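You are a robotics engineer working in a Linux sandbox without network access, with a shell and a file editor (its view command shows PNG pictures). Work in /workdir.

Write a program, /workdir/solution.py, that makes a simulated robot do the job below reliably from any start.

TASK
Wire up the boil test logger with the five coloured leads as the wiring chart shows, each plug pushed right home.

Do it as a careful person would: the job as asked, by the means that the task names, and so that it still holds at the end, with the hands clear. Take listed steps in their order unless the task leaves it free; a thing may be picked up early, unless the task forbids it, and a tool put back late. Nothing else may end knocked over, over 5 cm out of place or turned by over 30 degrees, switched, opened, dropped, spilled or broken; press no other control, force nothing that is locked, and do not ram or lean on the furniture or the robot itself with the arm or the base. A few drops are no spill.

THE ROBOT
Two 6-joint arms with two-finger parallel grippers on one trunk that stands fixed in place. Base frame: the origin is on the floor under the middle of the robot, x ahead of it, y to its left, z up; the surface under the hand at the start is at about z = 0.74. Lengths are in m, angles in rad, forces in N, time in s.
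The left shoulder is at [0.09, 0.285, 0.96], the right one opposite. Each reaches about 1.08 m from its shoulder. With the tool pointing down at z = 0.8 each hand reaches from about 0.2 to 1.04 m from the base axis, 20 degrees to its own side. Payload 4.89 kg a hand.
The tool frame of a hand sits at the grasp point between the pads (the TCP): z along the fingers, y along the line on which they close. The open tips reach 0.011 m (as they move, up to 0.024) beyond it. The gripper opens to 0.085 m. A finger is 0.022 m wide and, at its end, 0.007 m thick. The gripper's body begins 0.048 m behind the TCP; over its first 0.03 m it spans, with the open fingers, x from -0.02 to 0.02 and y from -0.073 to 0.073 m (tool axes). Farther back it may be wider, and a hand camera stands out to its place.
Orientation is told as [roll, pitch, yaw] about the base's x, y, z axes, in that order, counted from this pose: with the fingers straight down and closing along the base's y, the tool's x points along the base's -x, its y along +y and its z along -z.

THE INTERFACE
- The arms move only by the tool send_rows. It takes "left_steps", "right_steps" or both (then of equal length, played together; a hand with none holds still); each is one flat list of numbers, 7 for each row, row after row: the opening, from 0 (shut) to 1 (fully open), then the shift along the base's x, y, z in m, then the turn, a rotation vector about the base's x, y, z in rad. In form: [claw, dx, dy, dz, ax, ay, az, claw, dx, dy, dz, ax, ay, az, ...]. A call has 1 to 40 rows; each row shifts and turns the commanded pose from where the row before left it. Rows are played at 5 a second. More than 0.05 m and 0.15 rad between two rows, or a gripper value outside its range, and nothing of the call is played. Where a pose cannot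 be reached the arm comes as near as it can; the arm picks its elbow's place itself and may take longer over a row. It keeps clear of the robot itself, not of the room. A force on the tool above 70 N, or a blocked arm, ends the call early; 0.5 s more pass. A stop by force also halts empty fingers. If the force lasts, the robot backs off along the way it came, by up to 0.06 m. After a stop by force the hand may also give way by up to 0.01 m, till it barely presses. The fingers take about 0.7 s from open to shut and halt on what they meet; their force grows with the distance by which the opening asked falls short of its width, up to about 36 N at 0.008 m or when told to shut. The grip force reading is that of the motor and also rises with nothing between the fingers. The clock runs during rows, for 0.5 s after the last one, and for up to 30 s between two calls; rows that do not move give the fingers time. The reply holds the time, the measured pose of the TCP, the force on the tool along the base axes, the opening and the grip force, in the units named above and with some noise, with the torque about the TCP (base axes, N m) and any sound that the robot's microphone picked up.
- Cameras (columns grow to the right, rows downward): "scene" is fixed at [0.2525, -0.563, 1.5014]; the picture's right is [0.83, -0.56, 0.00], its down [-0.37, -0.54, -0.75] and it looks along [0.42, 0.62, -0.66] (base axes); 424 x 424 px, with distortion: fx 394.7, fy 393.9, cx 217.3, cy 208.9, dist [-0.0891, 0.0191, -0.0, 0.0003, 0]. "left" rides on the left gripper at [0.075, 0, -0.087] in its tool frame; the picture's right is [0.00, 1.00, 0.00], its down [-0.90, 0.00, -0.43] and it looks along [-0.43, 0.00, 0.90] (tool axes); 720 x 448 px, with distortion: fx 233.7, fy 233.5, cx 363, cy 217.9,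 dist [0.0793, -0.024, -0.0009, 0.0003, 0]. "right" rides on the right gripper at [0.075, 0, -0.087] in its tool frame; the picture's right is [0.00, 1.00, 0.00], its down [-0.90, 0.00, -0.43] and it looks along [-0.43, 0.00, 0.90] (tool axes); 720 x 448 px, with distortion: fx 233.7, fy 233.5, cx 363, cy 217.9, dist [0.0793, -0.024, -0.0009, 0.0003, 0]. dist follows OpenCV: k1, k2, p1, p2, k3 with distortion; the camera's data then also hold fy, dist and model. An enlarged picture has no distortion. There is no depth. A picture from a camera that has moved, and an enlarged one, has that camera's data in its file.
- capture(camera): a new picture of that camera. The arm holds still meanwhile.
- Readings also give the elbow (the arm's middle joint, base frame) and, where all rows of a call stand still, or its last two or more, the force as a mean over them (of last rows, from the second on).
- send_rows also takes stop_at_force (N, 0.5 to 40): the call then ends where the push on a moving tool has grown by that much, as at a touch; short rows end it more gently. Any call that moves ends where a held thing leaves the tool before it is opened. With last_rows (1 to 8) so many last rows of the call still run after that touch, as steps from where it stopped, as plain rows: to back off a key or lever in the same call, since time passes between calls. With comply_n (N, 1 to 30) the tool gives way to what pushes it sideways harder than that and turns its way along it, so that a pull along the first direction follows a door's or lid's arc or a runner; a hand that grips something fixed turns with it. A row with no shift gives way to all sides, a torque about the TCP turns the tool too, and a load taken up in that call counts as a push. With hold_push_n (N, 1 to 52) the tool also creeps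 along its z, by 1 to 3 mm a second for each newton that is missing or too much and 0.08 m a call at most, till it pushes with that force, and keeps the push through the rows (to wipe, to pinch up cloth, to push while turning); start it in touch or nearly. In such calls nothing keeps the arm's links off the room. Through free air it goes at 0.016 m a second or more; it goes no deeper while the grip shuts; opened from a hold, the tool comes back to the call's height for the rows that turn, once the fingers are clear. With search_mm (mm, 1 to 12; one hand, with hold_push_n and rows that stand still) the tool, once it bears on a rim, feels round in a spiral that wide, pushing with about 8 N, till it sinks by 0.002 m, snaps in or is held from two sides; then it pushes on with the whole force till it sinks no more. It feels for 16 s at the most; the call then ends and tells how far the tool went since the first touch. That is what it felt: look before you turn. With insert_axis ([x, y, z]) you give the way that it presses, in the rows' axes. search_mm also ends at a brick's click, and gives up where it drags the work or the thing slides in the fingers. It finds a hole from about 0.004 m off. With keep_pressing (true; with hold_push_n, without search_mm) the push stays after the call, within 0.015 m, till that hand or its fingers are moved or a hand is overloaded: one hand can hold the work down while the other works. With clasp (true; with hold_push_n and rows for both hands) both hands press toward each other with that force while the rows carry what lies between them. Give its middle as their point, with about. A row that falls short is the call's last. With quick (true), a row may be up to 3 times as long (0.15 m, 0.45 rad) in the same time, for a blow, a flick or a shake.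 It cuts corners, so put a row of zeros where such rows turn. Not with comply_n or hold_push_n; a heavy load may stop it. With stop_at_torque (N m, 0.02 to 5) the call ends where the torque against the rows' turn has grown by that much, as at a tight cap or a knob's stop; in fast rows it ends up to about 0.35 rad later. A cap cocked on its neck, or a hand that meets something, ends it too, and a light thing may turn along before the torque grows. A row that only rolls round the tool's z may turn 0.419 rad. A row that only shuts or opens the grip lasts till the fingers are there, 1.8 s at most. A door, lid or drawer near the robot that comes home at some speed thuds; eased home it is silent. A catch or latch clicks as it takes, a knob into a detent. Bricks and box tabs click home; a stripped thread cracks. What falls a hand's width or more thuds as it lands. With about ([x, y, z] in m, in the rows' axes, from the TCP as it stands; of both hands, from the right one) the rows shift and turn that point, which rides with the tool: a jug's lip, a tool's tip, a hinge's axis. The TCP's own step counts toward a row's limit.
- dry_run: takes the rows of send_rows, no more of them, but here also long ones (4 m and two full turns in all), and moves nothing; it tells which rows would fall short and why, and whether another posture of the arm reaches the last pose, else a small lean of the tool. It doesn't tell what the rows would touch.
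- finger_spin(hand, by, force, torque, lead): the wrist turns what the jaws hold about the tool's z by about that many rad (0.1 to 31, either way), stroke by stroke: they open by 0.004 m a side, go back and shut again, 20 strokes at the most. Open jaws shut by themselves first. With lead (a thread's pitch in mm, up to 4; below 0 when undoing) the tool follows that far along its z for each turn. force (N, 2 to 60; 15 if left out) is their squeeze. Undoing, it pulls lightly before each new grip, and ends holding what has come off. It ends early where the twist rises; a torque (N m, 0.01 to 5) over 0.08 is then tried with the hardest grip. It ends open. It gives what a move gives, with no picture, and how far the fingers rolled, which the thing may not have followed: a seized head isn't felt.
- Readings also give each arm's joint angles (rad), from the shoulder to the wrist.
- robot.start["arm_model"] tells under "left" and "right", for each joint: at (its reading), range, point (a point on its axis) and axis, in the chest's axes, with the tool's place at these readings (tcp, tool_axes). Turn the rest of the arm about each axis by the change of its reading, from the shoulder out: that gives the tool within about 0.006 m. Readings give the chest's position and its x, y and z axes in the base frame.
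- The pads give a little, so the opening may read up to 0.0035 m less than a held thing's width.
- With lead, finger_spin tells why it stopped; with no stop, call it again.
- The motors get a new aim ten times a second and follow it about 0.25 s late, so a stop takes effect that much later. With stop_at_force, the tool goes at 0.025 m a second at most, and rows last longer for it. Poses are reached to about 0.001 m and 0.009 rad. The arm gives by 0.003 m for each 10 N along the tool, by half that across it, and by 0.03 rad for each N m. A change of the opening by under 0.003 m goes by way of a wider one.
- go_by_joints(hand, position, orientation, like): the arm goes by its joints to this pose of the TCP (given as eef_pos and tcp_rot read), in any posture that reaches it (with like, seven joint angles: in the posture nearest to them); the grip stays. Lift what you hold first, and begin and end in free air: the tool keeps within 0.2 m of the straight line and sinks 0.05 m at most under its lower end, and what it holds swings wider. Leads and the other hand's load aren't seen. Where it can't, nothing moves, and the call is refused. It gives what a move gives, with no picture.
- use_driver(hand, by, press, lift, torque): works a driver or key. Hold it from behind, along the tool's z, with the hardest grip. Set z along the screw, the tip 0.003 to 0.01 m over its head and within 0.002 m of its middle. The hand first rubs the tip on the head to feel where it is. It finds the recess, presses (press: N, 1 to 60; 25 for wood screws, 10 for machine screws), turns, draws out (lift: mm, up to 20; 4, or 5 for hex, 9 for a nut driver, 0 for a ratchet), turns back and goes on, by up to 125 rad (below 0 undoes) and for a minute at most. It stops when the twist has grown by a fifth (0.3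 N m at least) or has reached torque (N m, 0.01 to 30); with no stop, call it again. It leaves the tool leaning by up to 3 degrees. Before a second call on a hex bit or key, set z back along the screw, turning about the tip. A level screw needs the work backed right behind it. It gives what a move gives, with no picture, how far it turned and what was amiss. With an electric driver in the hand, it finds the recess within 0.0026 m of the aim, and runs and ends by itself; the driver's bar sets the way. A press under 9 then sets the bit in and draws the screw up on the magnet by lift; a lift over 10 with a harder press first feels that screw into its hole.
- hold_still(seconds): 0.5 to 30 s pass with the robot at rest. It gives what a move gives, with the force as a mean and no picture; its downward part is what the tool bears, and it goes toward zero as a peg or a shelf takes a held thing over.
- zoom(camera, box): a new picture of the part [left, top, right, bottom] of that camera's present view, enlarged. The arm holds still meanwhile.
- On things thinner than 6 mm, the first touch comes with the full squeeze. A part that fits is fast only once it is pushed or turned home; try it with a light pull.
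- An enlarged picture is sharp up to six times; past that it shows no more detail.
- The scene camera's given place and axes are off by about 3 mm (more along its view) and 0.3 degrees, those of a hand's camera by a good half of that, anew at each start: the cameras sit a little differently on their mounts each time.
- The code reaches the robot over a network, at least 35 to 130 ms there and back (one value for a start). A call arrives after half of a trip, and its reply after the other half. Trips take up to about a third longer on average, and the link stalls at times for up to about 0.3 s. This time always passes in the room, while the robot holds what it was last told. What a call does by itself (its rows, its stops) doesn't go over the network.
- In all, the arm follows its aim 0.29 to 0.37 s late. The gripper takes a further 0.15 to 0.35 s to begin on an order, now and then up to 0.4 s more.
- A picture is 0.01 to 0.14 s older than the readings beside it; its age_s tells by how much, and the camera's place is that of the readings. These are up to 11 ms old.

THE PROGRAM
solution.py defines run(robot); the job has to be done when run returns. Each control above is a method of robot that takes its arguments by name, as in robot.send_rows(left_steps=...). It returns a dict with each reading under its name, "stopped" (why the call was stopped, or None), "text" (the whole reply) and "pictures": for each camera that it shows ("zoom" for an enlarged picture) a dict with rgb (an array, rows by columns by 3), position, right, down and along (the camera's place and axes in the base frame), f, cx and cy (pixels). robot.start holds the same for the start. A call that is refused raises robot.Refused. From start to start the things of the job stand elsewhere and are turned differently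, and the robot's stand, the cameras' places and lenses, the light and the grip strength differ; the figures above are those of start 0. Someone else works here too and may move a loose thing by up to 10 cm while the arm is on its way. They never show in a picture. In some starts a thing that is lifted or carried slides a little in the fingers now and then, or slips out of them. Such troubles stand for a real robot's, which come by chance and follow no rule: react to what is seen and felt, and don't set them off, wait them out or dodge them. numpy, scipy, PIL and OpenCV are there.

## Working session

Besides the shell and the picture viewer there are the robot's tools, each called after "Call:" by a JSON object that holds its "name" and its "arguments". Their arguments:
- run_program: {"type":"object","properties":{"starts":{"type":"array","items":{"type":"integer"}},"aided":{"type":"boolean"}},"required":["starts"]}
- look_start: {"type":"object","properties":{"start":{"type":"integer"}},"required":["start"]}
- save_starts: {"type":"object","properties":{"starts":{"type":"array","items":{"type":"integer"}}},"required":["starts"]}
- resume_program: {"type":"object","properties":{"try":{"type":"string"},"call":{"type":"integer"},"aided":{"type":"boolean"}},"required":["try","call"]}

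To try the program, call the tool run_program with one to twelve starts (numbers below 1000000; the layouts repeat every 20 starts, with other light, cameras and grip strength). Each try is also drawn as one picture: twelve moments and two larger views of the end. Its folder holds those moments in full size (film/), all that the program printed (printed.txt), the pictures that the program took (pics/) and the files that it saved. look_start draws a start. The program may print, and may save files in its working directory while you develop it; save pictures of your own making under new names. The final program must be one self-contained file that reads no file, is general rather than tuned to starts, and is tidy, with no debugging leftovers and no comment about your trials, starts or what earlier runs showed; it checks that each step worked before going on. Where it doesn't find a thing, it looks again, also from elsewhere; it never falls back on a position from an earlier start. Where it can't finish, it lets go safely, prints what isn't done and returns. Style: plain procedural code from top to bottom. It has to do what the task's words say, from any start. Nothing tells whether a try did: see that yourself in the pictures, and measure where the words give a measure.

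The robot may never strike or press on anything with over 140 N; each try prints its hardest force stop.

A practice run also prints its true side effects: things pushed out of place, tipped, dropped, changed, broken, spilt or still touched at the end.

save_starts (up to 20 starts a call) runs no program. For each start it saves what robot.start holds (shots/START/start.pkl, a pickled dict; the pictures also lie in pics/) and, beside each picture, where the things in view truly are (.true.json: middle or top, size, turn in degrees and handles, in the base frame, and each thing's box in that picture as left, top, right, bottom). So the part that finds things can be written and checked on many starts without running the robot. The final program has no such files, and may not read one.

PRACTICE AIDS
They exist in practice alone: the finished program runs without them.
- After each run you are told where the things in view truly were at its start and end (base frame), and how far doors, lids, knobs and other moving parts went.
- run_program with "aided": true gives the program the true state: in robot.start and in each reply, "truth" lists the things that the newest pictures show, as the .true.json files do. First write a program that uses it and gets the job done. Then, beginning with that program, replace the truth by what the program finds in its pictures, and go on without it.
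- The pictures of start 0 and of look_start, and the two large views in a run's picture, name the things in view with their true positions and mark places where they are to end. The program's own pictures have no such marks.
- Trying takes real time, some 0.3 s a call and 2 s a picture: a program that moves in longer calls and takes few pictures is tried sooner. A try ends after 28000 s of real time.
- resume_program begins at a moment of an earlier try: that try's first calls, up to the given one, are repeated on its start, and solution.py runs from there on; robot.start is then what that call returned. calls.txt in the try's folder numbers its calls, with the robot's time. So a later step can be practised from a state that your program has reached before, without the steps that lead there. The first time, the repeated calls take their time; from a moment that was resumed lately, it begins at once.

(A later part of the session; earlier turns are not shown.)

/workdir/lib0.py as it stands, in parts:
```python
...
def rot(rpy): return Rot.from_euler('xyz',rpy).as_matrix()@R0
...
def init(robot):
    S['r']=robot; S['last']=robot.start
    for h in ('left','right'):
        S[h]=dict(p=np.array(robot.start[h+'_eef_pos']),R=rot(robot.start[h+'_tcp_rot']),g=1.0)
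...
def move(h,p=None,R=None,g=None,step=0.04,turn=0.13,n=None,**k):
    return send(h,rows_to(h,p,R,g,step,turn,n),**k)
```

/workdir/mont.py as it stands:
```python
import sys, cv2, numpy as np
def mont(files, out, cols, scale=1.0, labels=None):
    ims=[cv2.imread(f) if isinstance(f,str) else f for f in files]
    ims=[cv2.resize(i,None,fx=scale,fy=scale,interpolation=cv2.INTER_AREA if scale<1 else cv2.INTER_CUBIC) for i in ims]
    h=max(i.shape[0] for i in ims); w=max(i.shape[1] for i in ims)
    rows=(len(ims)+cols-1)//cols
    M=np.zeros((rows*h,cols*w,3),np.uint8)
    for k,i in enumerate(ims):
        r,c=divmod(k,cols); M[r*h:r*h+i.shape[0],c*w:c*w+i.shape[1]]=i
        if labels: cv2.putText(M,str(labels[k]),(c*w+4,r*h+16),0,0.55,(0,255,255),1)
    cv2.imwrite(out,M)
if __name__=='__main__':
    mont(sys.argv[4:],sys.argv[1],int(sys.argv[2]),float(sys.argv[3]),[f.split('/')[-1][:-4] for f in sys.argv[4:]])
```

Call:
{"name": "run_program", "arguments": {"starts": [0], "aided": true}}

```text
start 0: the program ran to its end; ended at 11 s after 15 calls; force stops 0; side effects: none; picture: runs/003_start0/film.png
truly, at the start (base frame, m): green lead middle [0.463, 0.368, 0.743]; green plug middle [0.586, 0.357, 0.746], turned -109.0 degrees; green plug middle [0.566, 0.301, 0.746], turned -109.0 degrees; blue lead middle [0.532, 0.269, 0.743]; blue plug middle [0.657, 0.249, 0.746], turned -120.0 degrees; blue plug middle [0.627, 0.197, 0.746], turned -120.0 degrees; yellow lead middle [0.567, 0.018, 0.744]; yellow plug middle [0.66, 0.1, 0.746], turned -64.0 degrees; yellow plug middle [0.686, 0.046, 0.746], turned -63.0 degrees; grey lead middle [0.489, -0.065, 0.743]; grey plug middle [0.604, -0.03, 0.745], turned -88.0 degrees; grey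 plug middle [0.608, -0.085, 0.745], turned -86.0 degrees; red lead middle [0.537, -0.165, 0.743]; red plug middle [0.654, -0.137, 0.746], turned -91.0 degrees; red plug middle [0.653, -0.197, 0.746], turned -91.0 degrees
truly, at the end (base frame, m): green lead middle [0.463, 0.368, 0.743]; green plug middle [0.566, 0.301, 0.746], turned -109.0 degrees; blue lead middle [0.532, 0.269, 0.743]; blue plug middle [0.657, 0.249, 0.746], turned -120.0 degrees; blue plug middle [0.627, 0.197, 0.746], turned -120.0 degrees; yellow lead middle [0.567, 0.018, 0.744]; yellow plug middle [0.66, 0.1, 0.746], turned -64.0 degrees; yellow plug middle [0.686, 0.046, 0.746], turned -63.0 degrees; grey lead middle [0.489, -0.065, 0.743]; grey plug middle [0.604, -0.03, 0.745], turned -88.0 degrees; grey plug middle [0.608, -0.085, 0.745], turned -86.0 degrees; red lead middle [0.537, -0.165, 0.743]; red plug middle [0.654, -0.137, 0.746], turned -91.0 degrees; red plug middle [0.653, -0.197, 0.746], turned -91.0 degrees
, 1.0805]
left_tcp_rot: [0.0, 0.0, 0.0]
left_force: [-0.6, 0.5, -0.3]
left_ft_torque: [-0.01, -0.01, -0.03]
left_gripper_width: 0.0853
left_gripper_force: 0.1
left_joint angles: [-0.222, 0.009, 0.0, 1.723, 1.73, 1.571, -0.222]
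left_elbow: [0.0661, 0.413, 1.3859]
right_eef_pos: [0.5496, -0.1511, 0.952]
right_tcp_rot: [0.002, -0.497, 0.002]
right_force: [0.5, 0.7, -1.2]
right_ft_torque: [0.01, 0.0, -0.03]
right_gripper_width: 0.0852
right_gripper_force: 0.1
right_joint angles: [0.326, 0.141, 0.0, 2.161, 2.779, 1.723, 0.288]
right_elbow: [0.1143, -0.3961, 1.3787]
right joints allow a turn about the tool's z of: [2.618, -3.316]
chest position: [0.0001, 0.0, 0.9598]
chest axes: [[1.0, -0.0001, 0.0], [0.0001, 1.0, 0.0], [0.0, 0.0, 1.0]]
dict_keys(['stopped', 'text', 'time_s', 'left_eef_pos', 'left_tcp_rot', 'left_force', 'left_ft_torque', 'left_gripper_width', 'left_gripper_force', 'left_joint angles', 'left_elbow', 'right_eef_pos', 'right_tcp_rot', 'right_force', 'right_ft_torque', 'right_gripper_width', 'right_gripper_force', 'right_joint angles', 'right_elbow', "right joints allow a turn about the tool's z of", 'chest position', 'chest axes', 'truth', 'pictures']) dict_keys([])
taken dict_keys(['stopped', 'text', 'taken', 'truth', 'pictures'])
2.24 times; it has an f, cx and cy of its own {'position': array([ 0.2525, -0.563 ,  1.5014]), 'right': array([ 0.8266, -0.5627,  0.    ]), 'down': array([-0.3694, -0.5427, -0.7544]), 'along': array([ 0.4245,  0.6236, -0.6565]), 'f': 885.9, 'cx': -67.2, 'cy': 443.8, 'age_s': 0.05, 'rgb': (424, 424, 3)}
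4.05 times; it has an f, cx and cy of its own {'position': array([ 0.5657, -0.1489,  0.8575]), 'right': array([ 0.0032,  1.    , -0.002 ]), 'down': array([3.187e-01, 9.000e-04, 9.478e-01]), 'along': array([ 0.9478, -0.0036, -0.3187]), 'f': 945.6, 'cx': 371.8, 'cy': 391.8, 'age_s': 0.041, 'rgb': (450, 720, 3)}
4.10 times; it has an f, cx and cy of its own {'position': array([ 0.5657, -0.1489,  0.8575]), 'right': array([ 0.0032,  1.    , -0.002 ]), 'down': array([3.187e-01, 9.000e-04, 9.478e-01]), 'along': array([ 0.9478, -0.0036, -0.3187]), 'f': 958.0, 'cx': -330.5, 'cy': 392.6, 'age_s': 0.034, 'rgb': (450, 720, 3)}
6.09 times; it has an f, cx and cy of its own {'position': array([ 0.5658, -0.1489,  0.8575]), 'right': array([ 0.0032,  1.    , -0.002 ]), 'down': array([3.188e-01, 9.000e-04, 9.478e-01]), 'along': array([ 0.9478, -0.0036, -0.3188]), 'f': 1423.2, 'cx': 377.7, 'cy': 940.2, 'age_s': 0.028, 'rgb': (450, 720, 3)}
```

```bash
cd /workdir; ls -R runs/003_start0; cat runs/003_start0/calls.txt; python3 mont.py v/a.png 2 1.3 $(ls runs/003_start0/pics/*.png | tail -n +4)
```

```text
runs/003_start0:
calls.txt
film
film.png
pics
printed.txt
solution.py

runs/003_start0/film:
00_0s.png
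01_0s.png
02_5s.png
03_5s.png
04_5s.png
05_5s.png
06_10s.png
07_10s.png
08_10s.png
09_10s.png
10_11s.png
11_11s.png

runs/003_start0/pics:
000_left.json
000_left.png
000_right.json
000_right.png
000_scene.json
000_scene.png
003_right.json
003_right.png
004_left.json
004_left.png
005_zoom.json
005_zoom.png
009_right.json
009_right.png
010_left.json
010_left.png
011_zoom.json
011_zoom.png
012_zoom.json
012_zoom.png
013_zoom.json
013_zoom.png
017_left.json
017_left.png
1 1.7 s send_rows
2 3.2 s send_rows
3 3.2 s capture
4 3.3 s capture
5 3.4 s zoom
6 5.0 s send_rows
7 6.5 s send_rows
8 6.6 s capture
9 6.7 s capture
10 6.7 s zoom
11 6.8 s zoom
12 6.8 s zoom
13 8.5 s send_rows
14 10.4 s send_rows
15 10.5 s capture
```

View /workdir/v/a.png

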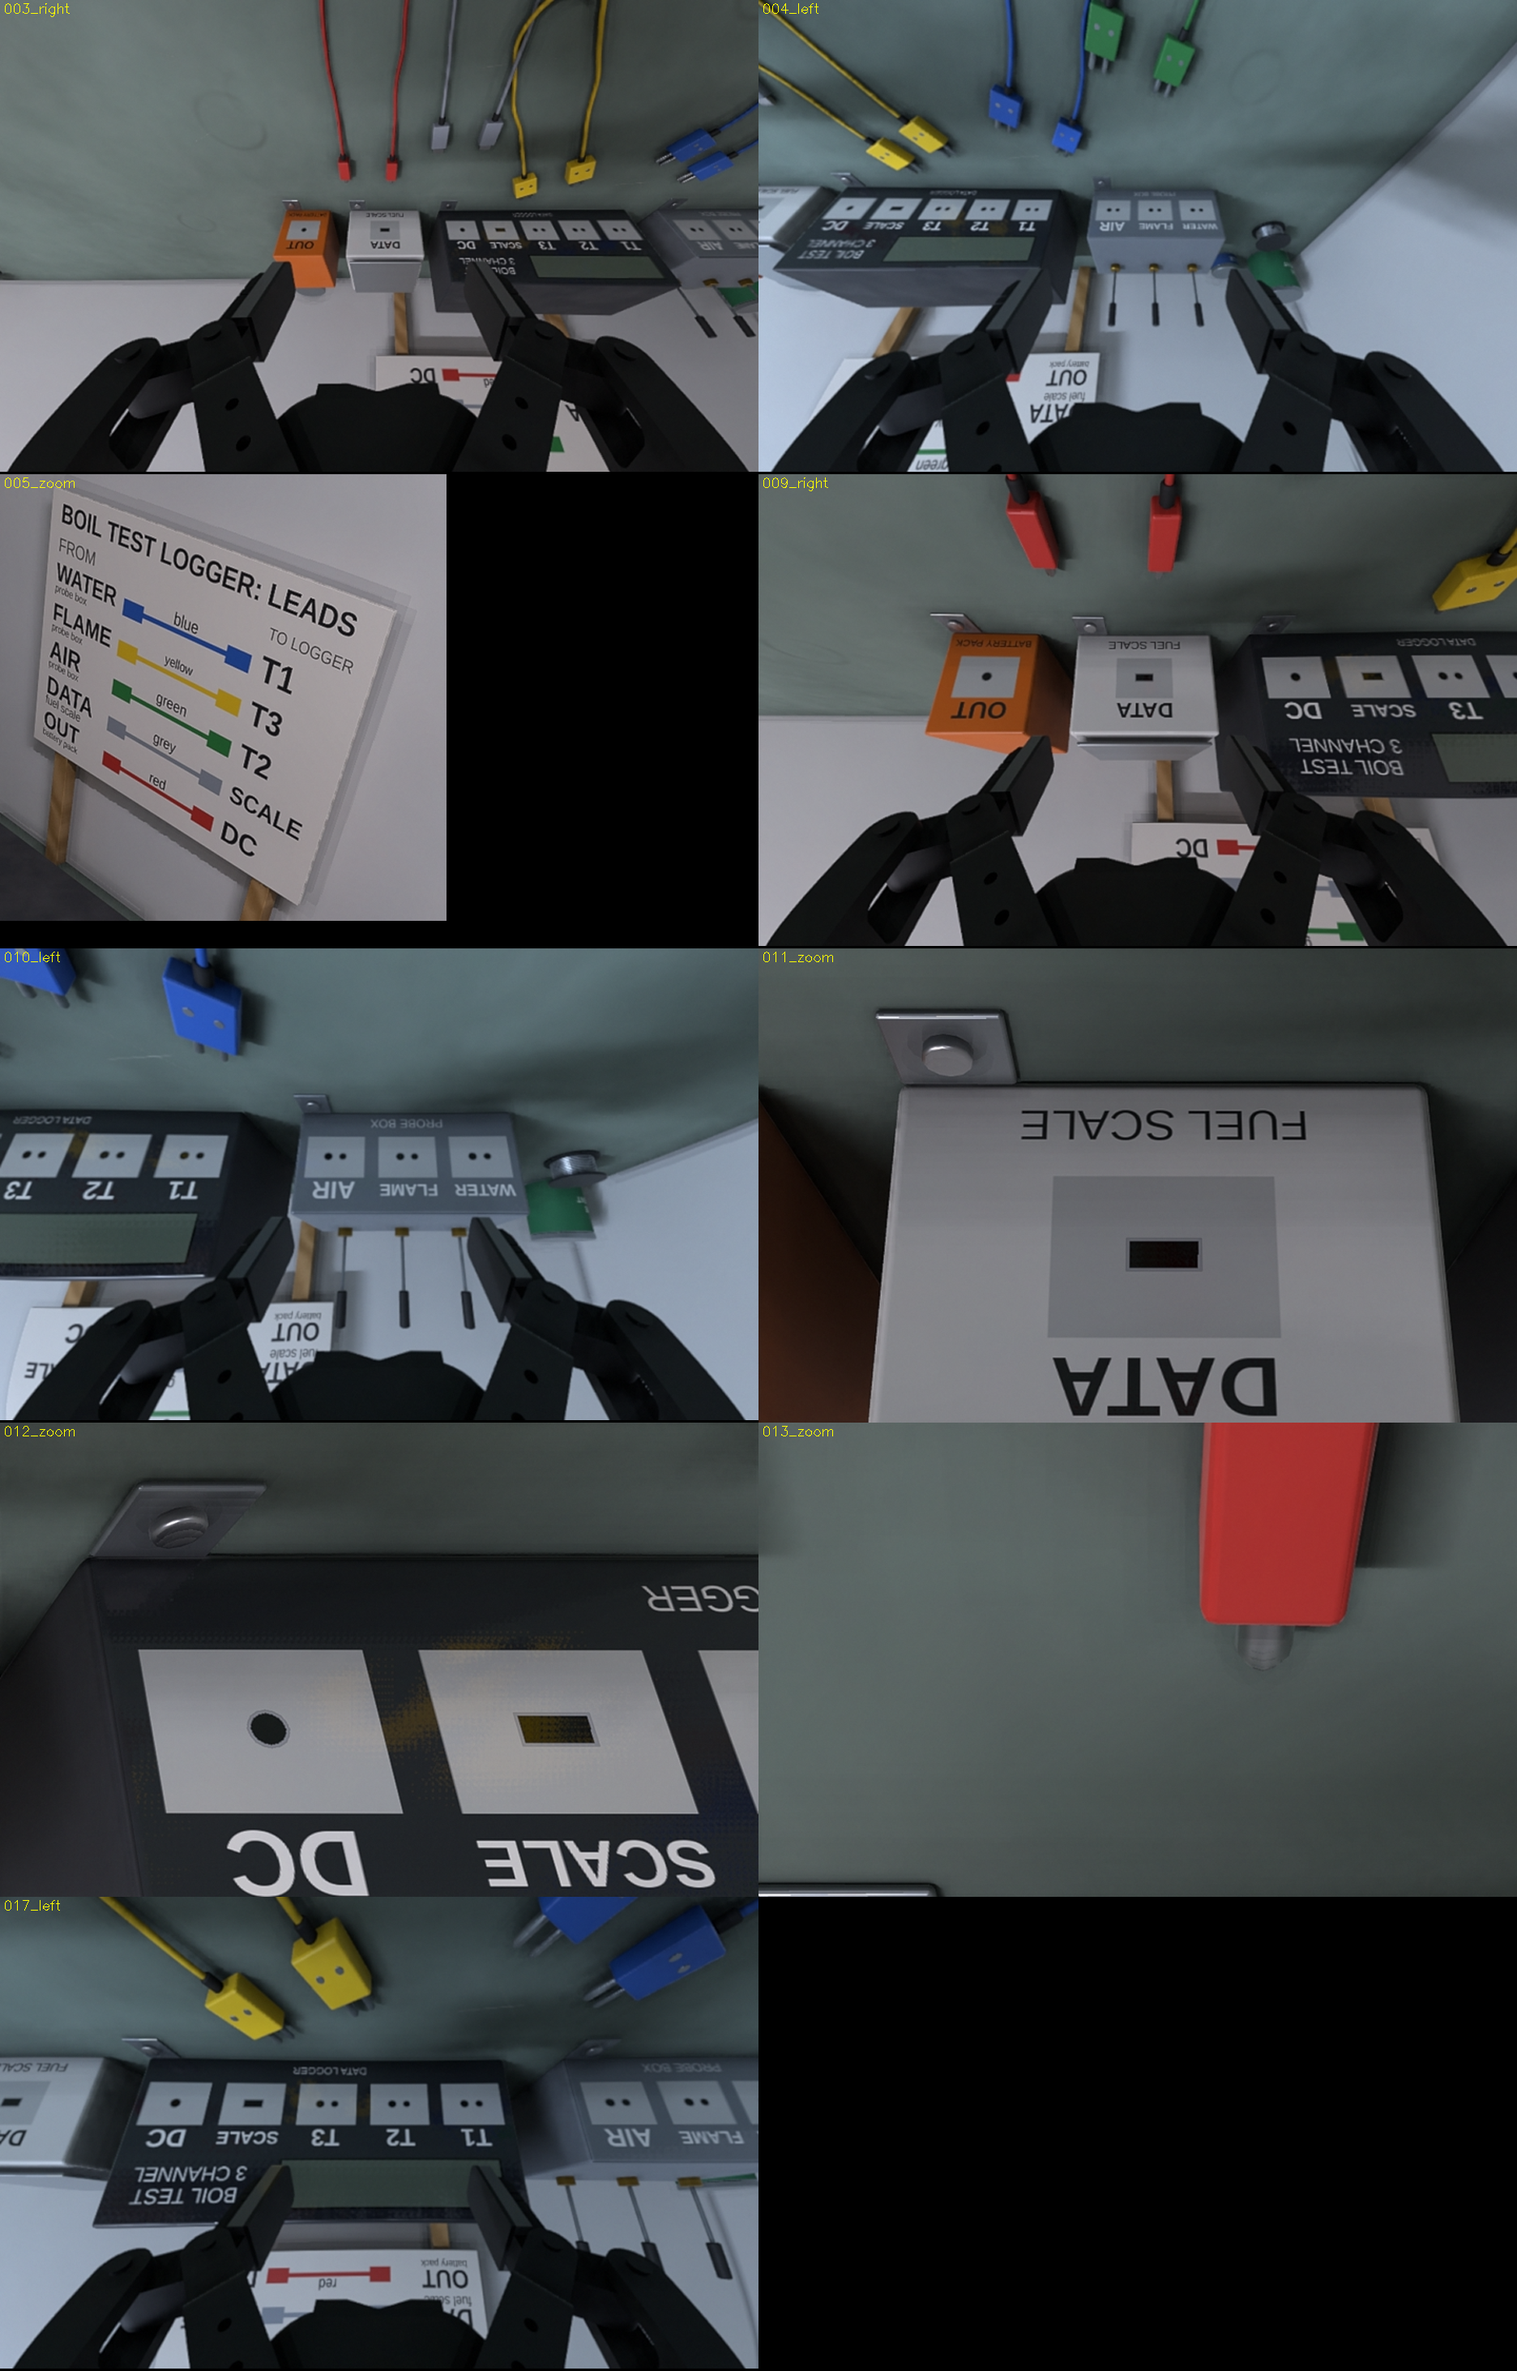

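```bash
cd /workdir; cat > cam.py <<'E'
import numpy as np, cv2, json, glob
def load(path):
    path=path.rsplit('.',1)[0] if path.endswith(('.png','.json')) else path
    d=json.load(open(path+'.json'))
    for k in ('position','right','down','along','dist'):
        if k in d: d[k]=np.array(d[k],float)
    d['rgb']=cv2.imread(path+'.png')[:,:,::-1].copy()
    return d
def axes(p): return np.array([p['right'],p['down'],p['along']])
def project(p,X):
    q=(np.asarray(X,float)-p['position'])@axes(p).T
    z=np.maximum(q[...,2],1e-4)
    x,y=q[...,0]/z,q[...,1]/z
    if 'dist' in p:
        k1,k2,p1,p2,k3=p['dist']; r2=x*x+y*y; r2c=np.minimum(r2,3.5)
        s=1+r2c*(k1+r2c*(k2+r2c*k3))
        x,y=x*s+2*p1*x*y+p2*(r2+2*x*x), y*s+p1*(r2+2*y*y)+2*p2*x*y
    return np.stack([p['f']*x+p['cx'],p.get('fy',p['f'])*y+p['cy']],-1)
def rays(p,uv):
    uv=np.asarray(uv,float)
    K=np.array([[p['f'],0,p['cx']],[0,p.get('fy',p['f']),p['cy']],[0,0,1.]])
    n=cv2.undistortPointsIter(uv.reshape(-1,1,2),K,p.get('dist',np.zeros(5)),None,None,(3,30,1e-8)).reshape(uv.shape)
    d=np.concatenate([n,np.ones(uv.shape[:-1]+(1,))],-1)@axes(p)
    return d/np.linalg.norm(d,axis=-1,keepdims=True)
def on_z(p,uv,z):
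    d=rays(p,uv); t=(z-p['position'][2])/d[...,2]
    return p['position']+d*t[...,None]
def tri(obs):
    A=np.zeros((3,3)); b=np.zeros(3)
    for p,uv in obs:
        d=rays(p,uv); M=np.eye(3)-np.outer(d,d); A+=M; b+=M@p['position']
    return np.linalg.solve(A,b)
def ortho(p,o,eu,ev,nu,nv):
    u,v=np.meshgrid(np.arange(nu),np.arange(nv))
    X=np.asarray(o)+u[...,None]*np.asarray(eu)+v[...,None]*np.asarray(ev)
    m=project(p,X).astype(np.float32)
    return cv2.remap(p['rgb'],m[...,0],m[...,1],cv2.INTER_LINEAR)
E
python3 -c "
from cam import *
R='runs/003_start0/pics/'
a=load(R+'003_right'); b=load(R+'009_right'); c=load(R+'010_left'); d=load(R+'017_left'); e=load(R+'004_left')
s=1872/1540/1.3
def P(x,y,col,row): return [(x-770*col)*s,(y-481.4*row)*s]
print('OUT',tri([(a,P(308,233,0,0)),(b,P(1001,686,1,1))]))
print('DATA',tri([(a,P(390,233,0,0)),(b,P(1161,687,1,1))]))
print('DC',tri([(a,P(469,233,0,0)),(b,P(1315,687,1,1)),(d,P(178,2134,0,4))]))
print('T1',tri([(c,P(194,1172,0,2)),(d,P(479,2135,0,4)),(e,P(1047,212,1,0))]))
print('AIR',tri([(c,P(340,1173,0,2)),(d,P(627,2134,0,4)),(e,P(1130,212,1,0))]))
print('WATER',tri([(c,P(487,1173,0,2)),(e,P(1214,212,1,0))]))
print('logger top',tri([(a,P(443,288,0,0)),(b,P(1238,805,1,1))]))
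"

```

```text
OUT [ 0.74274393 -0.26914765  0.77479784]
DATA [ 0.73769207 -0.14821171  0.77780869]
DC [ 0.74068591 -0.03342551  0.77783143]
T1 [0.73900228 0.18859491 0.78156358]
AIR [0.73967174 0.29367108 0.78116277]
WATER [0.73665707 0.40237052 0.78297825]
logger top [ 0.74876739 -0.08792954  0.85978834]
```

```bash
cd /workdir; (cat lib0.py; sed -n '/^def axes/,$p' cam.py; cat <<'E'
def run(robot):
    init(robot)
    move('right',[0.55,-0.12,0.97],rot([0,-0.35,0]))
    move('left',[0.55,0.25,0.97],rot([0,-0.35,0]))
    p=robot.capture(camera='right')['pictures']['right']
    robot.capture(camera='left')
    hsv=cv2.cvtColor(p['rgb'],cv2.COLOR_RGB2HSV)
    m=((hsv[...,0]>6)&(hsv[...,0]<18)&(hsv[...,1]>150)&(hsv[...,2]>50)).astype(np.uint8)
    m[:,:150]=0
    m=cv2.morphologyEx(m,cv2.MORPH_OPEN,np.ones((3,3)))
    n,l,st,c=cv2.connectedComponentsWithStats(m)
    k=1+np.argmax(st[1:,4]); v,u=np.nonzero(l==k)
    X=on_z(p,np.stack([u,v],-1),0.74)
    x0=np.percentile(X[:,0],1); y0=np.median(X[X[:,0]<x0+0.01,1])
    print('orange',x0,y0)
    for h,ys in (('right',[0.0,0.14,0.30]),('left',[0.62,0.45])):
        for y in ys:
            move(h,[x0-0.09,y0+y,0.85],rot([0,-0.6,0]))
            robot.capture(camera=h)
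        move(h,[0.55,-0.25 if h=='right' else 0.35,0.97],rot([0,-0.35,0]))
E
) > solution.py
```

```text
(no output)
```

Call:
{"name": "run_program", "arguments": {"starts": [0,1,2,3,4,5,6,7,8,9]}}

```text
start 0: the program ran to its end; ended at 17 s after 16 calls; force stops 0; side effects: none; picture: runs/004_start0/film.png
truly, at the start (base frame, m): green lead middle [0.463, 0.368, 0.743]; green plug middle [0.586, 0.357, 0.746], turned -109.0 degrees; green plug middle [0.566, 0.301, 0.746], turned -109.0 degrees; blue lead middle [0.532, 0.269, 0.743]; blue plug middle [0.657, 0.249, 0.746], turned -120.0 degrees; blue plug middle [0.627, 0.197, 0.746], turned -120.0 degrees; yellow lead middle [0.567, 0.018, 0.744]; yellow plug middle [0.66, 0.1, 0.746], turned -64.0 degrees; yellow plug middle [0.686, 0.046, 0.746], turned -63.0 degrees; grey lead middle [0.489, -0.065, 0.743]; grey plug middle [0.604, -0.03, 0.745], turned -88.0 degrees; grey plug middle [0.608, -0.085, 0.745], turned -86.0 degrees; red lead middle [0.537, -0.165, 0.743]; red plug middle [0.654, -0.137, 0.746], turned -91.0 degrees; red plug middle [0.653, -0.197, 0.746], turned -91.0 degrees
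truly, at the end (base frame, m): green lead middle [0.463, 0.368, 0.743]; green plug middle [0.586, 0.357, 0.746], turned -109.0 degrees; green plug middle [0.566, 0.301, 0.746], turned -109.0 degrees; blue lead middle [0.532, 0.269, 0.743]; blue plug middle [0.657, 0.249, 0.746], turned -120.0 degrees; blue plug middle [0.627, 0.197, 0.746], turned -120.0 degrees; yellow lead middle [0.567, 0.018, 0.744]; yellow plug middle [0.66, 0.1, 0.746], turned -64.0 degrees; yellow plug middle [0.686, 0.046, 0.746], turned -63.0 degrees; grey lead middle [0.489, -0.065, 0.743]; grey plug middle [0.604, -0.03, 0.745], turned -88.0 degrees; grey plug middle [0.608, -0.085, 0.745], turned -86.0 degrees; red lead middle [0.537, -0.165, 0.743]; red plug middle [0.654, -0.137, 0.746], turned -91.0 degrees; red plug middle [0.653, -0.197, 0.746], turned -91.0 degrees; spool of solder middle [0.84, 0.55, 0.754], turned -138.0 degrees
orange 0.7401308269657344 -0.2741846672445785

start 1: the program ran to its end; ended at 19 s after 16 calls; force stops 0; side effects: none; picture: runs/004_start1/film.png
truly, at the start (base frame, m): green lead middle [0.639, 0.431, 0.743]; green plug middle [0.763, 0.441, 0.746], turned -100.0 degrees; green plug middle [0.752, 0.381, 0.746], turned -100.0 degrees; blue lead middle [0.55, 0.105, 0.743]; blue plug middle [0.665, 0.148, 0.746], turned -83.0 degrees; blue plug middle [0.672, 0.089, 0.746], turned -83.0 degrees; yellow lead middle [0.635, 0.052, 0.747]; yellow plug middle [0.749, 0.089, 0.746], turned -84.0 degrees; yellow plug middle [0.756, 0.029, 0.746], turned -84.0 degrees; grey lead middle [0.619, -0.035, 0.742]; grey plug middle [0.738, -0.011, 0.745], turned -93.0 degrees; grey plug middle [0.735, -0.071, 0.745], turned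 -93.0 degrees; red lead middle [0.599, -0.205, 0.743]; red plug middle [0.717, -0.178, 0.746], turned -91.0 degrees; red plug middle [0.716, -0.238, 0.746], turned -91.0 degrees
truly, at the end (base frame, m): green lead middle [0.639, 0.431, 0.743]; green plug middle [0.763, 0.441, 0.746], turned -100.0 degrees; green plug middle [0.752, 0.381, 0.746], turned -100.0 degrees; blue lead middle [0.55, 0.105, 0.743]; blue plug middle [0.665, 0.148, 0.746], turned -83.0 degrees; blue plug middle [0.672, 0.089, 0.746], turned -83.0 degrees; yellow lead middle [0.635, 0.052, 0.747]; yellow plug middle [0.749, 0.089, 0.746], turned -84.0 degrees; yellow plug middle [0.756, 0.029, 0.746], turned -84.0 degrees; grey lead middle [0.619, -0.035, 0.742]; grey plug middle [0.738, -0.011, 0.745], turned -93.0 degrees; grey plug middle [0.735, -0.071, 0.745], turned -93.0 degrees; red lead middle [0.599, -0.205, 0.743]; red plug middle [0.717, -0.178, 0.746], turned -91.0 degrees; red plug middle [0.716, -0.238, 0.746], turned -91.0 degrees
orange 0.8437257220453958 -0.2670902060941418

start 2: the program ran to its end; ended at 18 s after 16 calls; force stops 0; side effects: none; picture: runs/004_start2/film.png
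truly, at the start (base frame, m): green lead middle [0.618, 0.374, 0.743]; green plug middle [0.736, 0.336, 0.746], turned -122.0 degrees; green plug middle [0.704, 0.285, 0.746], turned -122.0 degrees; blue lead middle [0.625, 0.097, 0.743]; blue plug middle [0.706, 0.19, 0.746], turned -55.0 degrees; blue plug middle [0.74, 0.141, 0.746], turned -55.0 degrees; yellow lead middle [0.619, -0.026, 0.744]; yellow plug middle [0.73, 0.024, 0.746], turned -79.0 degrees; yellow plug middle [0.741, -0.035, 0.746], turned -79.0 degrees; grey lead middle [0.562, -0.111, 0.744]; grey plug middle [0.661, -0.037, 0.745], turned -64.0 degrees; grey plug middle [0.68, -0.095, 0.745], turned -64.0 degrees; red lead middle [0.503, -0.193, 0.743]; red plug middle [0.612, -0.204, 0.746], turned -118.0 degrees; red plug middle [0.613, -0.263, 0.746], turned -109.0 degrees
truly, at the end (base frame, m): green lead middle [0.618, 0.374, 0.743]; green plug middle [0.736, 0.336, 0.746], turned -122.0 degrees; green plug middle [0.704, 0.285, 0.746], turned -122.0 degrees; blue lead middle [0.625, 0.097, 0.743]; blue plug middle [0.706, 0.19, 0.746], turned -55.0 degrees; blue plug middle [0.74, 0.141, 0.746], turned -55.0 degrees; yellow lead middle [0.619, -0.026, 0.744]; yellow plug middle [0.73, 0.024, 0.746], turned -79.0 degrees; yellow plug middle [0.741, -0.035, 0.746], turned -79.0 degrees; grey lead middle [0.562, -0.111, 0.744]; grey plug middle [0.661, -0.037, 0.745], turned -64.0 degrees; grey plug middle [0.68, -0.095, 0.745], turned -64.0 degrees; red lead middle [0.503, -0.193, 0.743]; red plug middle [0.612, -0.204, 0.746], turned -118.0 degrees; red plug middle [0.613, -0.263, 0.746], turned -109.0 degrees; spool of solder middle [0.89, 0.5, 0.754], turned -138.0 degrees
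orange 0.796872867449769 -0.32127062249628247

start 3: the program ran to its end; ended at 18 s after 16 calls; force stops 0; side effects: none; picture: runs/004_start3/film.png
truly, at the start (base frame, m): green lead middle [0.525, 0.361, 0.743]; green plug middle [0.649, 0.369, 0.746], turned -100.0 degrees; green plug middle [0.638, 0.31, 0.746], turned -100.0 degrees; blue lead middle [0.501, 0.179, 0.743]; blue plug middle [0.602, 0.25, 0.746], turned -69.0 degrees; blue plug middle [0.624, 0.193, 0.746], turned -69.0 degrees; yellow lead middle [0.562, 0.057, 0.743]; yellow plug middle [0.674, 0.109, 0.746], turned -79.0 degrees; yellow plug middle [0.685, 0.05, 0.746], turned -79.0 degrees; grey lead middle [0.577, -0.09, 0.742]; grey plug middle [0.677, -0.103, 0.745], turned -88.0 degrees; grey plug middle [0.679, -0.163, 0.745], turned -88.0 degrees; red lead middle [0.467, -0.175, 0.743]; red plug middle [0.574, -0.118, 0.746], turned -76.0 degrees; red plug middle [0.588, -0.176, 0.746], turned -76.0 degrees
truly, at the end (base frame, m): green lead middle [0.525, 0.361, 0.743]; green plug middle [0.649, 0.369, 0.746], turned -100.0 degrees; green plug middle [0.638, 0.31, 0.746], turned -100.0 degrees; blue lead middle [0.501, 0.179, 0.743]; blue plug middle [0.602, 0.25, 0.746], turned -69.0 degrees; blue plug middle [0.624, 0.193, 0.746], turned -69.0 degrees; yellow lead middle [0.562, 0.057, 0.743]; yellow plug middle [0.674, 0.109, 0.746], turned -79.0 degrees; yellow plug middle [0.685, 0.05, 0.746], turned -79.0 degrees; grey lead middle [0.577, -0.09, 0.742]; grey plug middle [0.677, -0.103, 0.745], turned -88.0 degrees; grey plug middle [0.679, -0.163, 0.745], turned -88.0 degrees; red lead middle [0.467, -0.175, 0.743]; red plug middle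 [0.574, -0.118, 0.746], turned -76.0 degrees; red plug middle [0.588, -0.176, 0.746], turned -76.0 degrees; spool of solder middle [0.84, 0.55, 0.754], turned -138.0 degrees
orange 0.7415494419522276 -0.2716476267316954

start 4: the program ran to its end; ended at 17 s after 16 calls; force stops 0; side effects: none; picture: runs/004_start4/film.png
truly, at the start (base frame, m): green lead middle [0.621, 0.367, 0.743]; green plug middle [0.736, 0.414, 0.746], turned -82.0 degrees; green plug middle [0.744, 0.354, 0.746], turned -82.0 degrees; blue lead middle [0.601, 0.167, 0.744]; blue plug middle [0.685, 0.256, 0.746], turned -59.0 degrees; blue plug middle [0.719, 0.206, 0.746], turned -59.0 degrees; yellow lead middle [0.59, 0.129, 0.743]; yellow plug middle [0.713, 0.137, 0.747], turned -96.0 degrees; yellow plug middle [0.702, 0.079, 0.746], turned -99.0 degrees; grey lead middle [0.59, -0.134, 0.742]; grey plug middle [0.685, -0.059, 0.745], turned -66.0 degrees; grey plug middle [0.709, -0.114, 0.745], turned -66.0 degrees; red lead middle [0.606, -0.269, 0.743]; red plug middle [0.717, -0.221, 0.746], turned -81.0 degrees; red plug middle [0.727, -0.28, 0.746], turned -81.0 degrees; tin of split pins middle [0.995, -0.35, 0.766], turned -104.0 degrees
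truly, at the end (base frame, m): green lead middle [0.621, 0.367, 0.743]; green plug middle [0.736, 0.414, 0.746], turned -82.0 degrees; green plug middle [0.744, 0.354, 0.746], turned -82.0 degrees; blue lead middle [0.601, 0.167, 0.744]; blue plug middle [0.685, 0.256, 0.746], turned -59.0 degrees; blue plug middle [0.719, 0.206, 0.746], turned -59.0 degrees; yellow lead middle [0.59, 0.129, 0.743]; yellow plug middle [0.713, 0.137, 0.747], turned -96.0 degrees; yellow plug middle [0.702, 0.079, 0.746], turned -99.0 degrees; grey lead middle [0.59, -0.134, 0.742]; grey plug middle [0.685, -0.059, 0.745], turned -66.0 degrees; grey plug middle [0.709, -0.114, 0.745], turned -66.0 degrees; red lead middle [0.606, -0.269, 0.743]; red plug middle [0.717, -0.221, 0.746], turned -81.0 degrees; red plug middle [0.727, -0.28, 0.746], turned -81.0 degrees; spool of solder middle [0.89, 0.5, 0.754], turned -138.0 degrees
orange 0.7916222287571644 -0.3177401896507022

start 5: the program ran to its end; ended at 20 s after 16 calls; force stops 0; side effects: none; picture: runs/004_start5/film.png
truly, at the start (base frame, m): green lead middle [0.577, 0.338, 0.743]; green plug middle [0.7, 0.344, 0.746], turned -101.0 degrees; green plug middle [0.688, 0.285, 0.746], turned -101.0 degrees; blue lead middle [0.552, 0.142, 0.744]; blue plug middle [0.657, 0.217, 0.746], turned -68.0 degrees; blue plug middle [0.669, 0.158, 0.746], turned -68.0 degrees; yellow lead middle [0.562, 0.061, 0.743]; yellow plug middle [0.684, 0.067, 0.746], turned -100.0 degrees; yellow plug middle [0.674, 0.007, 0.746], turned -103.0 degrees; grey lead middle [0.563, -0.095, 0.742]; grey plug middle [0.683, -0.083, 0.745], turned -99.0 degrees; grey plug middle [0.674, -0.143, 0.745], turned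 -99.0 degrees; red lead middle [0.548, -0.229, 0.743]; red plug middle [0.669, -0.225, 0.746], turned -102.0 degrees; red plug middle [0.656, -0.284, 0.746], turned -102.0 degrees
truly, at the end (base frame, m): green lead middle [0.577, 0.338, 0.743]; green plug middle [0.7, 0.344, 0.746], turned -101.0 degrees; green plug middle [0.688, 0.285, 0.746], turned -101.0 degrees; blue lead middle [0.552, 0.142, 0.744]; blue plug middle [0.657, 0.217, 0.746], turned -68.0 degrees; blue plug middle [0.669, 0.158, 0.746], turned -68.0 degrees; yellow lead middle [0.562, 0.061, 0.743]; yellow plug middle [0.684, 0.067, 0.746], turned -100.0 degrees; yellow plug middle [0.674, 0.007, 0.746], turned -103.0 degrees; grey lead middle [0.563, -0.095, 0.742]; grey plug middle [0.683, -0.083, 0.745], turned -99.0 degrees; grey plug middle [0.674, -0.143, 0.745], turned -99.0 degrees; red lead middle [0.548, -0.229, 0.743]; red plug middle [0.669, -0.225, 0.746], turned -102.0 degrees; red plug middle [0.656, -0.284, 0.746], turned -102.0 degrees; spool of solder middle [0.89, 0.5, 0.754], turned -138.0 degrees
orange 0.7914561821993704 -0.3188109230133309

start 6: the program ran to its end; ended at 21 s after 16 calls; force stops 3, the hardest at 100 N; side effects: none; picture: runs/004_start6/film.png
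truly, at the start (base frame, m): green lead middle [0.608, 0.369, 0.743]; green plug middle [0.731, 0.353, 0.746], turned -112.0 degrees; green plug middle [0.708, 0.297, 0.746], turned -112.0 degrees; blue lead middle [0.642, 0.15, 0.743]; blue plug middle [0.746, 0.217, 0.746], turned -71.0 degrees; blue plug middle [0.765, 0.16, 0.746], turned -71.0 degrees; yellow lead middle [0.677, -0.023, 0.743]; yellow plug middle [0.797, 0.006, 0.746], turned -91.0 degrees; yellow plug middle [0.797, -0.054, 0.746], turned -90.0 degrees; grey lead middle [0.56, -0.012, 0.743]; grey plug middle [0.674, -0.032, 0.745], turned -114.0 degrees; grey plug middle [0.662, -0.086, 0.745], turned -113.0 degrees; red lead middle [0.655, -0.256, 0.743]; red plug middle [0.767, -0.208, 0.746], turned -81.0 degrees; red plug middle [0.776, -0.267, 0.746], turned -81.0 degrees
truly, at the end (base frame, m): green lead middle [0.608, 0.369, 0.743]; green plug middle [0.731, 0.353, 0.746], turned -112.0 degrees; green plug middle [0.708, 0.297, 0.746], turned -112.0 degrees; blue lead middle [0.642, 0.15, 0.743]; blue plug middle [0.746, 0.217, 0.746], turned -71.0 degrees; blue plug middle [0.765, 0.16, 0.746], turned -71.0 degrees; yellow lead middle [0.677, -0.023, 0.743]; yellow plug middle [0.797, 0.006, 0.746], turned -91.0 degrees; yellow plug middle [0.797, -0.054, 0.746], turned -90.0 degrees; grey lead middle [0.56, -0.012, 0.743]; grey plug middle [0.674, -0.032, 0.745], turned -114.0 degrees; grey plug middle [0.662, -0.086, 0.745], turned -113.0 degrees; red lead middle [0.655, -0.256, 0.743]; red plug middle [0.767, -0.208, 0.746], turned -81.0 degrees; red plug middle [0.776, -0.267, 0.746], turned -81.0 degrees
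orange 1.0322802490496497 -0.3461755238716455
STOP stopped in row 4 (right hand): the force on the tool passed its limit at 86 N (the readings are from after the stop); the commanded pose is now the measured one
STOP stopped in row 11 (left hand): the force on the tool passed its limit at 76 N (the readings are from after the stop); the commanded pose is now the measured one
STOP stopped in row 3 (left hand): the force on the tool passed its limit at 100 N (the readings are from after the stop); the commanded pose is now the measured one

start 7: the program ran to its end; ended at 21 s after 16 calls; force stops 0; side effects: none; picture: runs/004_start7/film.png
truly, at the start (base frame, m): green lead middle [0.709, 0.399, 0.743]; green plug middle [0.831, 0.378, 0.746], turned -114.0 degrees; green plug middle [0.807, 0.323, 0.746], turned -114.0 degrees; blue lead middle [0.682, 0.225, 0.743]; blue plug middle [0.805, 0.234, 0.746], turned -100.0 degrees; blue plug middle [0.795, 0.175, 0.746], turned -100.0 degrees; yellow lead middle [0.714, 0.109, 0.743]; yellow plug middle [0.837, 0.125, 0.746], turned -96.0 degrees; yellow plug middle [0.83, 0.065, 0.746], turned -96.0 degrees; grey lead middle [0.67, 0.014, 0.742]; grey plug middle [0.792, 0.016, 0.745], turned -103.0 degrees; grey plug middle [0.778, -0.042, 0.745], turned -103.0 degrees; red lead middle [0.705, -0.172, 0.743]; red plug middle [0.812, -0.117, 0.746], turned -77.0 degrees; red plug middle [0.826, -0.175, 0.746], turned -77.0 degrees
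truly, at the end (base frame, m): green lead middle [0.709, 0.399, 0.743]; green plug middle [0.831, 0.378, 0.746], turned -114.0 degrees; green plug middle [0.807, 0.323, 0.746], turned -114.0 degrees; blue lead middle [0.682, 0.225, 0.743]; blue plug middle [0.805, 0.234, 0.746], turned -100.0 degrees; blue plug middle [0.795, 0.175, 0.746], turned -100.0 degrees; yellow lead middle [0.714, 0.109, 0.743]; yellow plug middle [0.837, 0.125, 0.746], turned -96.0 degrees; yellow plug middle [0.83, 0.065, 0.746], turned -96.0 degrees; grey lead middle [0.67, 0.014, 0.742]; grey plug middle [0.792, 0.016, 0.745], turned -103.0 degrees; grey plug middle [0.778, -0.042, 0.745], turned -103.0 degrees; red lead middle [0.705, -0.172, 0.743]; red plug middle [0.812, -0.117, 0.746], turned -77.0 degrees; red plug middle [0.826, -0.175, 0.746], turned -77.0 degrees
orange 0.891424614733737 -0.2620383627189979

start 8: the program ran to its end; ended at 16 s after 16 calls; force stops 0; side effects: none; picture: runs/004_start8/film.png
truly, at the start (base frame, m): green lead middle [0.525, 0.421, 0.743]; green plug middle [0.639, 0.374, 0.746], turned -126.0 degrees; green plug middle [0.604, 0.326, 0.746], turned -126.0 degrees; blue lead middle [0.57, 0.275, 0.743]; blue plug middle [0.691, 0.3, 0.746], turned -93.0 degrees; blue plug middle [0.688, 0.24, 0.746], turned -93.0 degrees; yellow lead middle [0.563, 0.132, 0.743]; yellow plug middle [0.686, 0.127, 0.746], turned -107.0 degrees; yellow plug middle [0.669, 0.069, 0.746], turned -107.0 degrees; grey lead middle [0.629, -0.068, 0.742]; grey plug middle [0.75, -0.077, 0.745], turned -108.0 degrees; grey plug middle [0.731, -0.134, 0.745], turned -108.0 degrees; red lead middle [0.472, -0.135, 0.743]; red plug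 middle [0.592, -0.116, 0.746], turned -96.0 degrees; red plug middle [0.586, -0.176, 0.746], turned -96.0 degrees
truly, at the end (base frame, m): green plug middle [0.639, 0.374, 0.746], turned -126.0 degrees; green plug middle [0.604, 0.326, 0.746], turned -126.0 degrees; blue lead middle [0.57, 0.275, 0.743]; blue plug middle [0.691, 0.3, 0.746], turned -93.0 degrees; blue plug middle [0.688, 0.24, 0.746], turned -93.0 degrees; yellow lead middle [0.563, 0.132, 0.743]; yellow plug middle [0.686, 0.127, 0.746], turned -107.0 degrees; yellow plug middle [0.669, 0.069, 0.746], turned -107.0 degrees; grey lead middle [0.629, -0.068, 0.742]; grey plug middle [0.75, -0.077, 0.745], turned -108.0 degrees; grey plug middle [0.731, -0.134, 0.745], turned -108.0 degrees; red lead middle [0.472, -0.135, 0.743]; red plug middle [0.592, -0.116, 0.746], turned -96.0 degrees; red plug middle [0.586, -0.176, 0.746], turned -96.0 degrees
orange 0.7889800044666322 -0.26547647417316655

start 9: the program ran to its end; ended at 18 s after 16 calls; force stops 0; side effects: none; picture: runs/004_start9/film.png
truly, at the start (base frame, m): green lead middle [0.564, 0.418, 0.743]; green plug middle [0.684, 0.39, 0.746], turned -117.0 degrees; green plug middle [0.657, 0.337, 0.746], turned -117.0 degrees; blue lead middle [0.455, 0.129, 0.744]; blue plug middle [0.566, 0.185, 0.746], turned -76.0 degrees; blue plug middle [0.578, 0.127, 0.746], turned -79.0 degrees; yellow lead middle [0.562, 0.075, 0.743]; yellow plug middle [0.685, 0.09, 0.746], turned -97.0 degrees; yellow plug middle [0.678, 0.03, 0.746], turned -97.0 degrees; grey lead middle [0.535, -0.161, 0.743]; grey plug middle [0.629, -0.083, 0.745], turned -68.0 degrees; grey plug middle [0.654, -0.138, 0.745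], turned -66.0 degrees; red lead middle [0.462, -0.193, 0.744]; red plug middle [0.579, -0.149, 0.746], turned -82.0 degrees; red plug middle [0.578, -0.203, 0.747], turned -88.0 degrees
truly, at the end (base frame, m): green lead middle [0.564, 0.418, 0.743]; green plug middle [0.684, 0.39, 0.746], turned -117.0 degrees; green plug middle [0.657, 0.337, 0.746], turned -117.0 degrees; blue lead middle [0.455, 0.129, 0.744]; blue plug middle [0.566, 0.185, 0.746], turned -76.0 degrees; blue plug middle [0.578, 0.127, 0.746], turned -79.0 degrees; yellow lead middle [0.562, 0.075, 0.743]; yellow plug middle [0.685, 0.09, 0.746], turned -97.0 degrees; yellow plug middle [0.678, 0.03, 0.746], turned -97.0 degrees; grey lead middle [0.535, -0.161, 0.743]; grey plug middle [0.629, -0.083, 0.745], turned -68.0 degrees; grey plug middle [0.654, -0.138, 0.745], turned -66.0 degrees; red lead middle [0.462, -0.193, 0.744]; red plug middle [0.579, -0.149, 0.746], turned -82.0 degrees; red plug middle [0.578, -0.203, 0.747], turned -88.0 degrees; spool of solder middle [0.84, 0.5, 0.754], turned -138.0 degrees
orange 0.7412980498417858 -0.31761143113336454
```

```bash
cd /workdir; ls runs/004_start6/pics/*.png runs/004_start7/pics/*.png | xargs -n20; python3 -c "
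from mont import *
import glob
fs=[sorted(glob.glob(f'runs/004_start{s}/pics/*.png'))[i] for s in (6,7,4) for i in (3,4)]
mont(fs,'v/a.png',2,1.0,[f[9:] for f in fs])"
```

```text
runs/004_start6/pics/000_left.png runs/004_start6/pics/000_right.png runs/004_start6/pics/000_scene.png runs/004_start6/pics/003_right.png runs/004_start6/pics/004_left.png runs/004_start6/pics/007_right.png runs/004_start6/pics/009_right.png runs/004_start6/pics/011_right.png runs/004_start6/pics/015_left.png runs/004_start6/pics/017_left.png runs/004_start7/pics/000_left.png runs/004_start7/pics/000_right.png runs/004_start7/pics/000_scene.png runs/004_start7/pics/003_right.png runs/004_start7/pics/004_left.png runs/004_start7/pics/007_right.png runs/004_start7/pics/009_right.png runs/004_start7/pics/011_right.png runs/004_start7/pics/015_left.png runs/004_start7/pics/017_left.png
```

View /workdir/v/a.png

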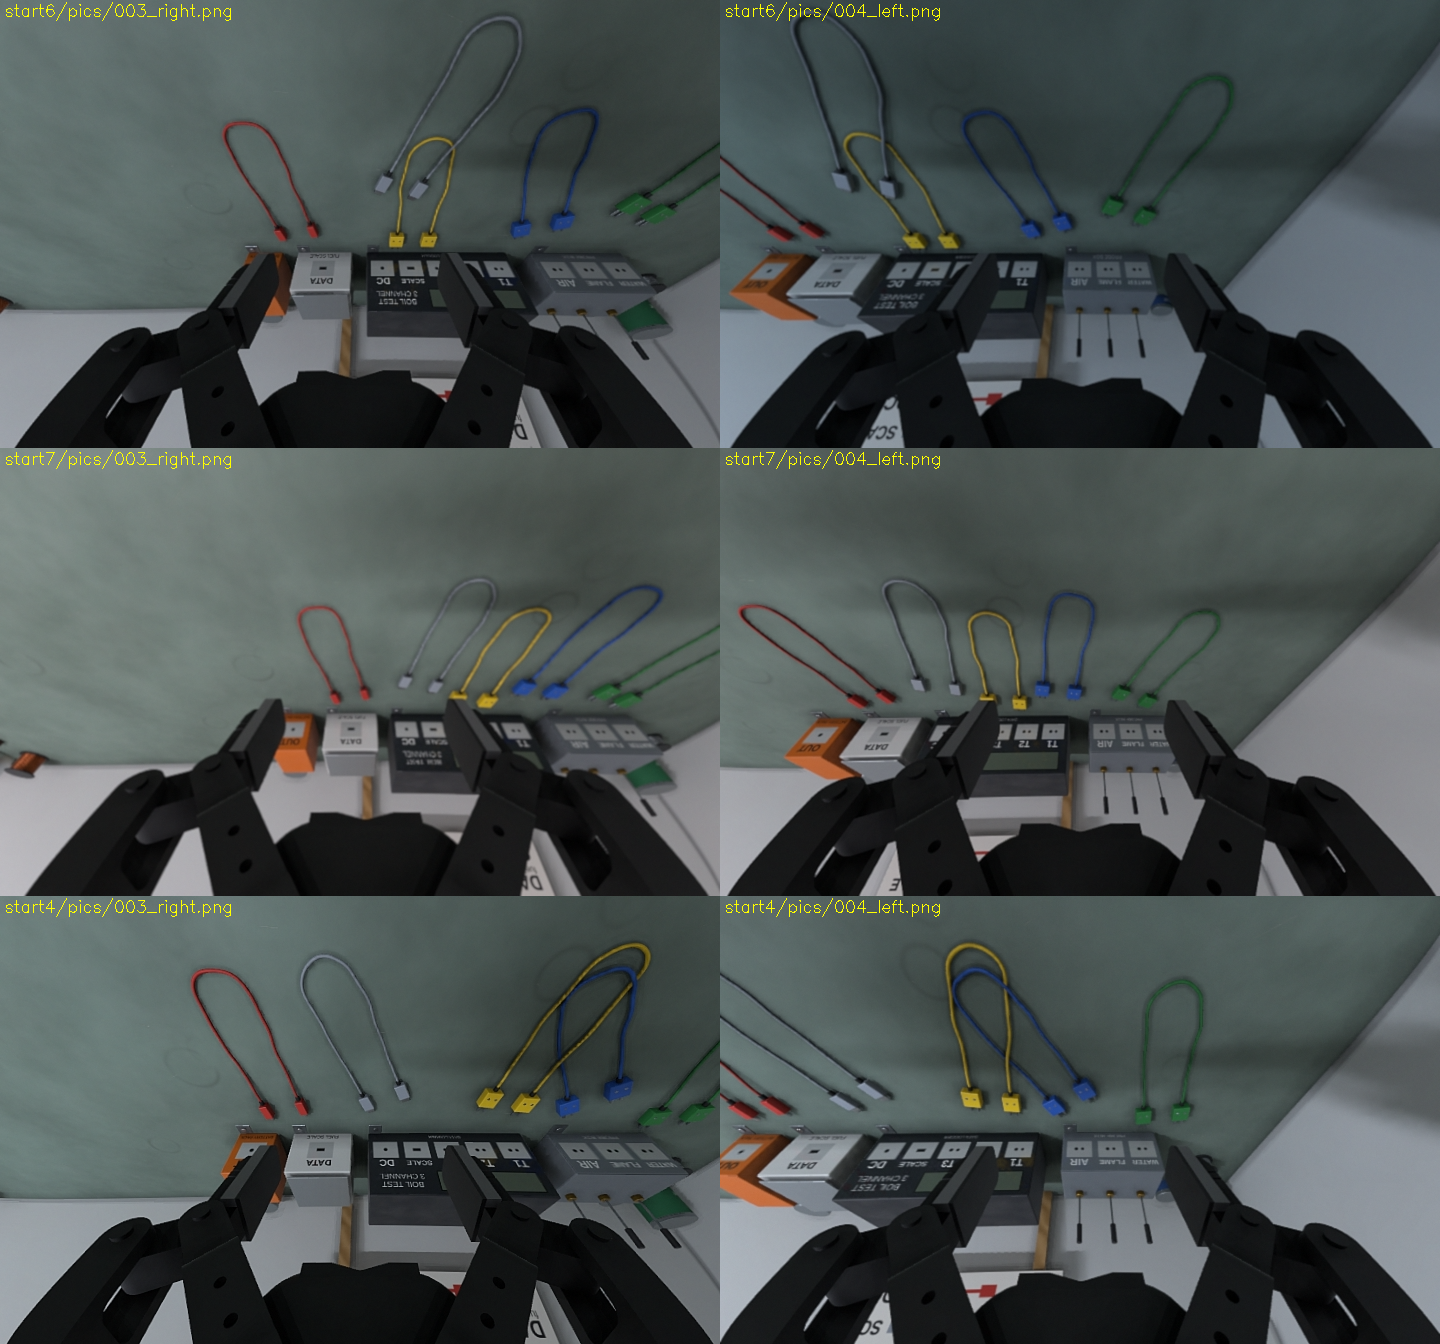

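```bash
cd /workdir; cat > t1.py <<'E'
from cam import *
from mont import mont
ims=[]
for s,x0,y0 in ((0,0.74,0),(7,0.89,0),(4,0.79,-0.05)):
    fs=sorted(glob.glob(f'runs/004_start{s}/pics/*.png'))[5:]
    ps=[load(f) for f in fs]
    W=1700; res=0.00048
    out=np.zeros((280,W,3),np.uint8); ys=y0+0.47-np.arange(W)*res
    best=np.argmin([abs(ys-p['position'][1]) for p in ps],0)
    for k,p in enumerate(ps):
        o=ortho(p,[x0,y0+0.47,0.87],[0,-res,0],[0,0,-res],W,280)
        out[:,best==k]=o[:,best==k]
    for y in np.arange(-0.3,0.46,0.05):
        u=int((0.47-y)/res); cv2.line(out,(u,270),(u,280),(255,255,0)); cv2.putText(out,f'{y:.2f}',(u-15,268),0,0.35,(255,255,0))
    ims.append(out[:,:,::-1])
mont(ims,'v/a.png',1)
E
python3 t1.py
```

```text
(no output)
```

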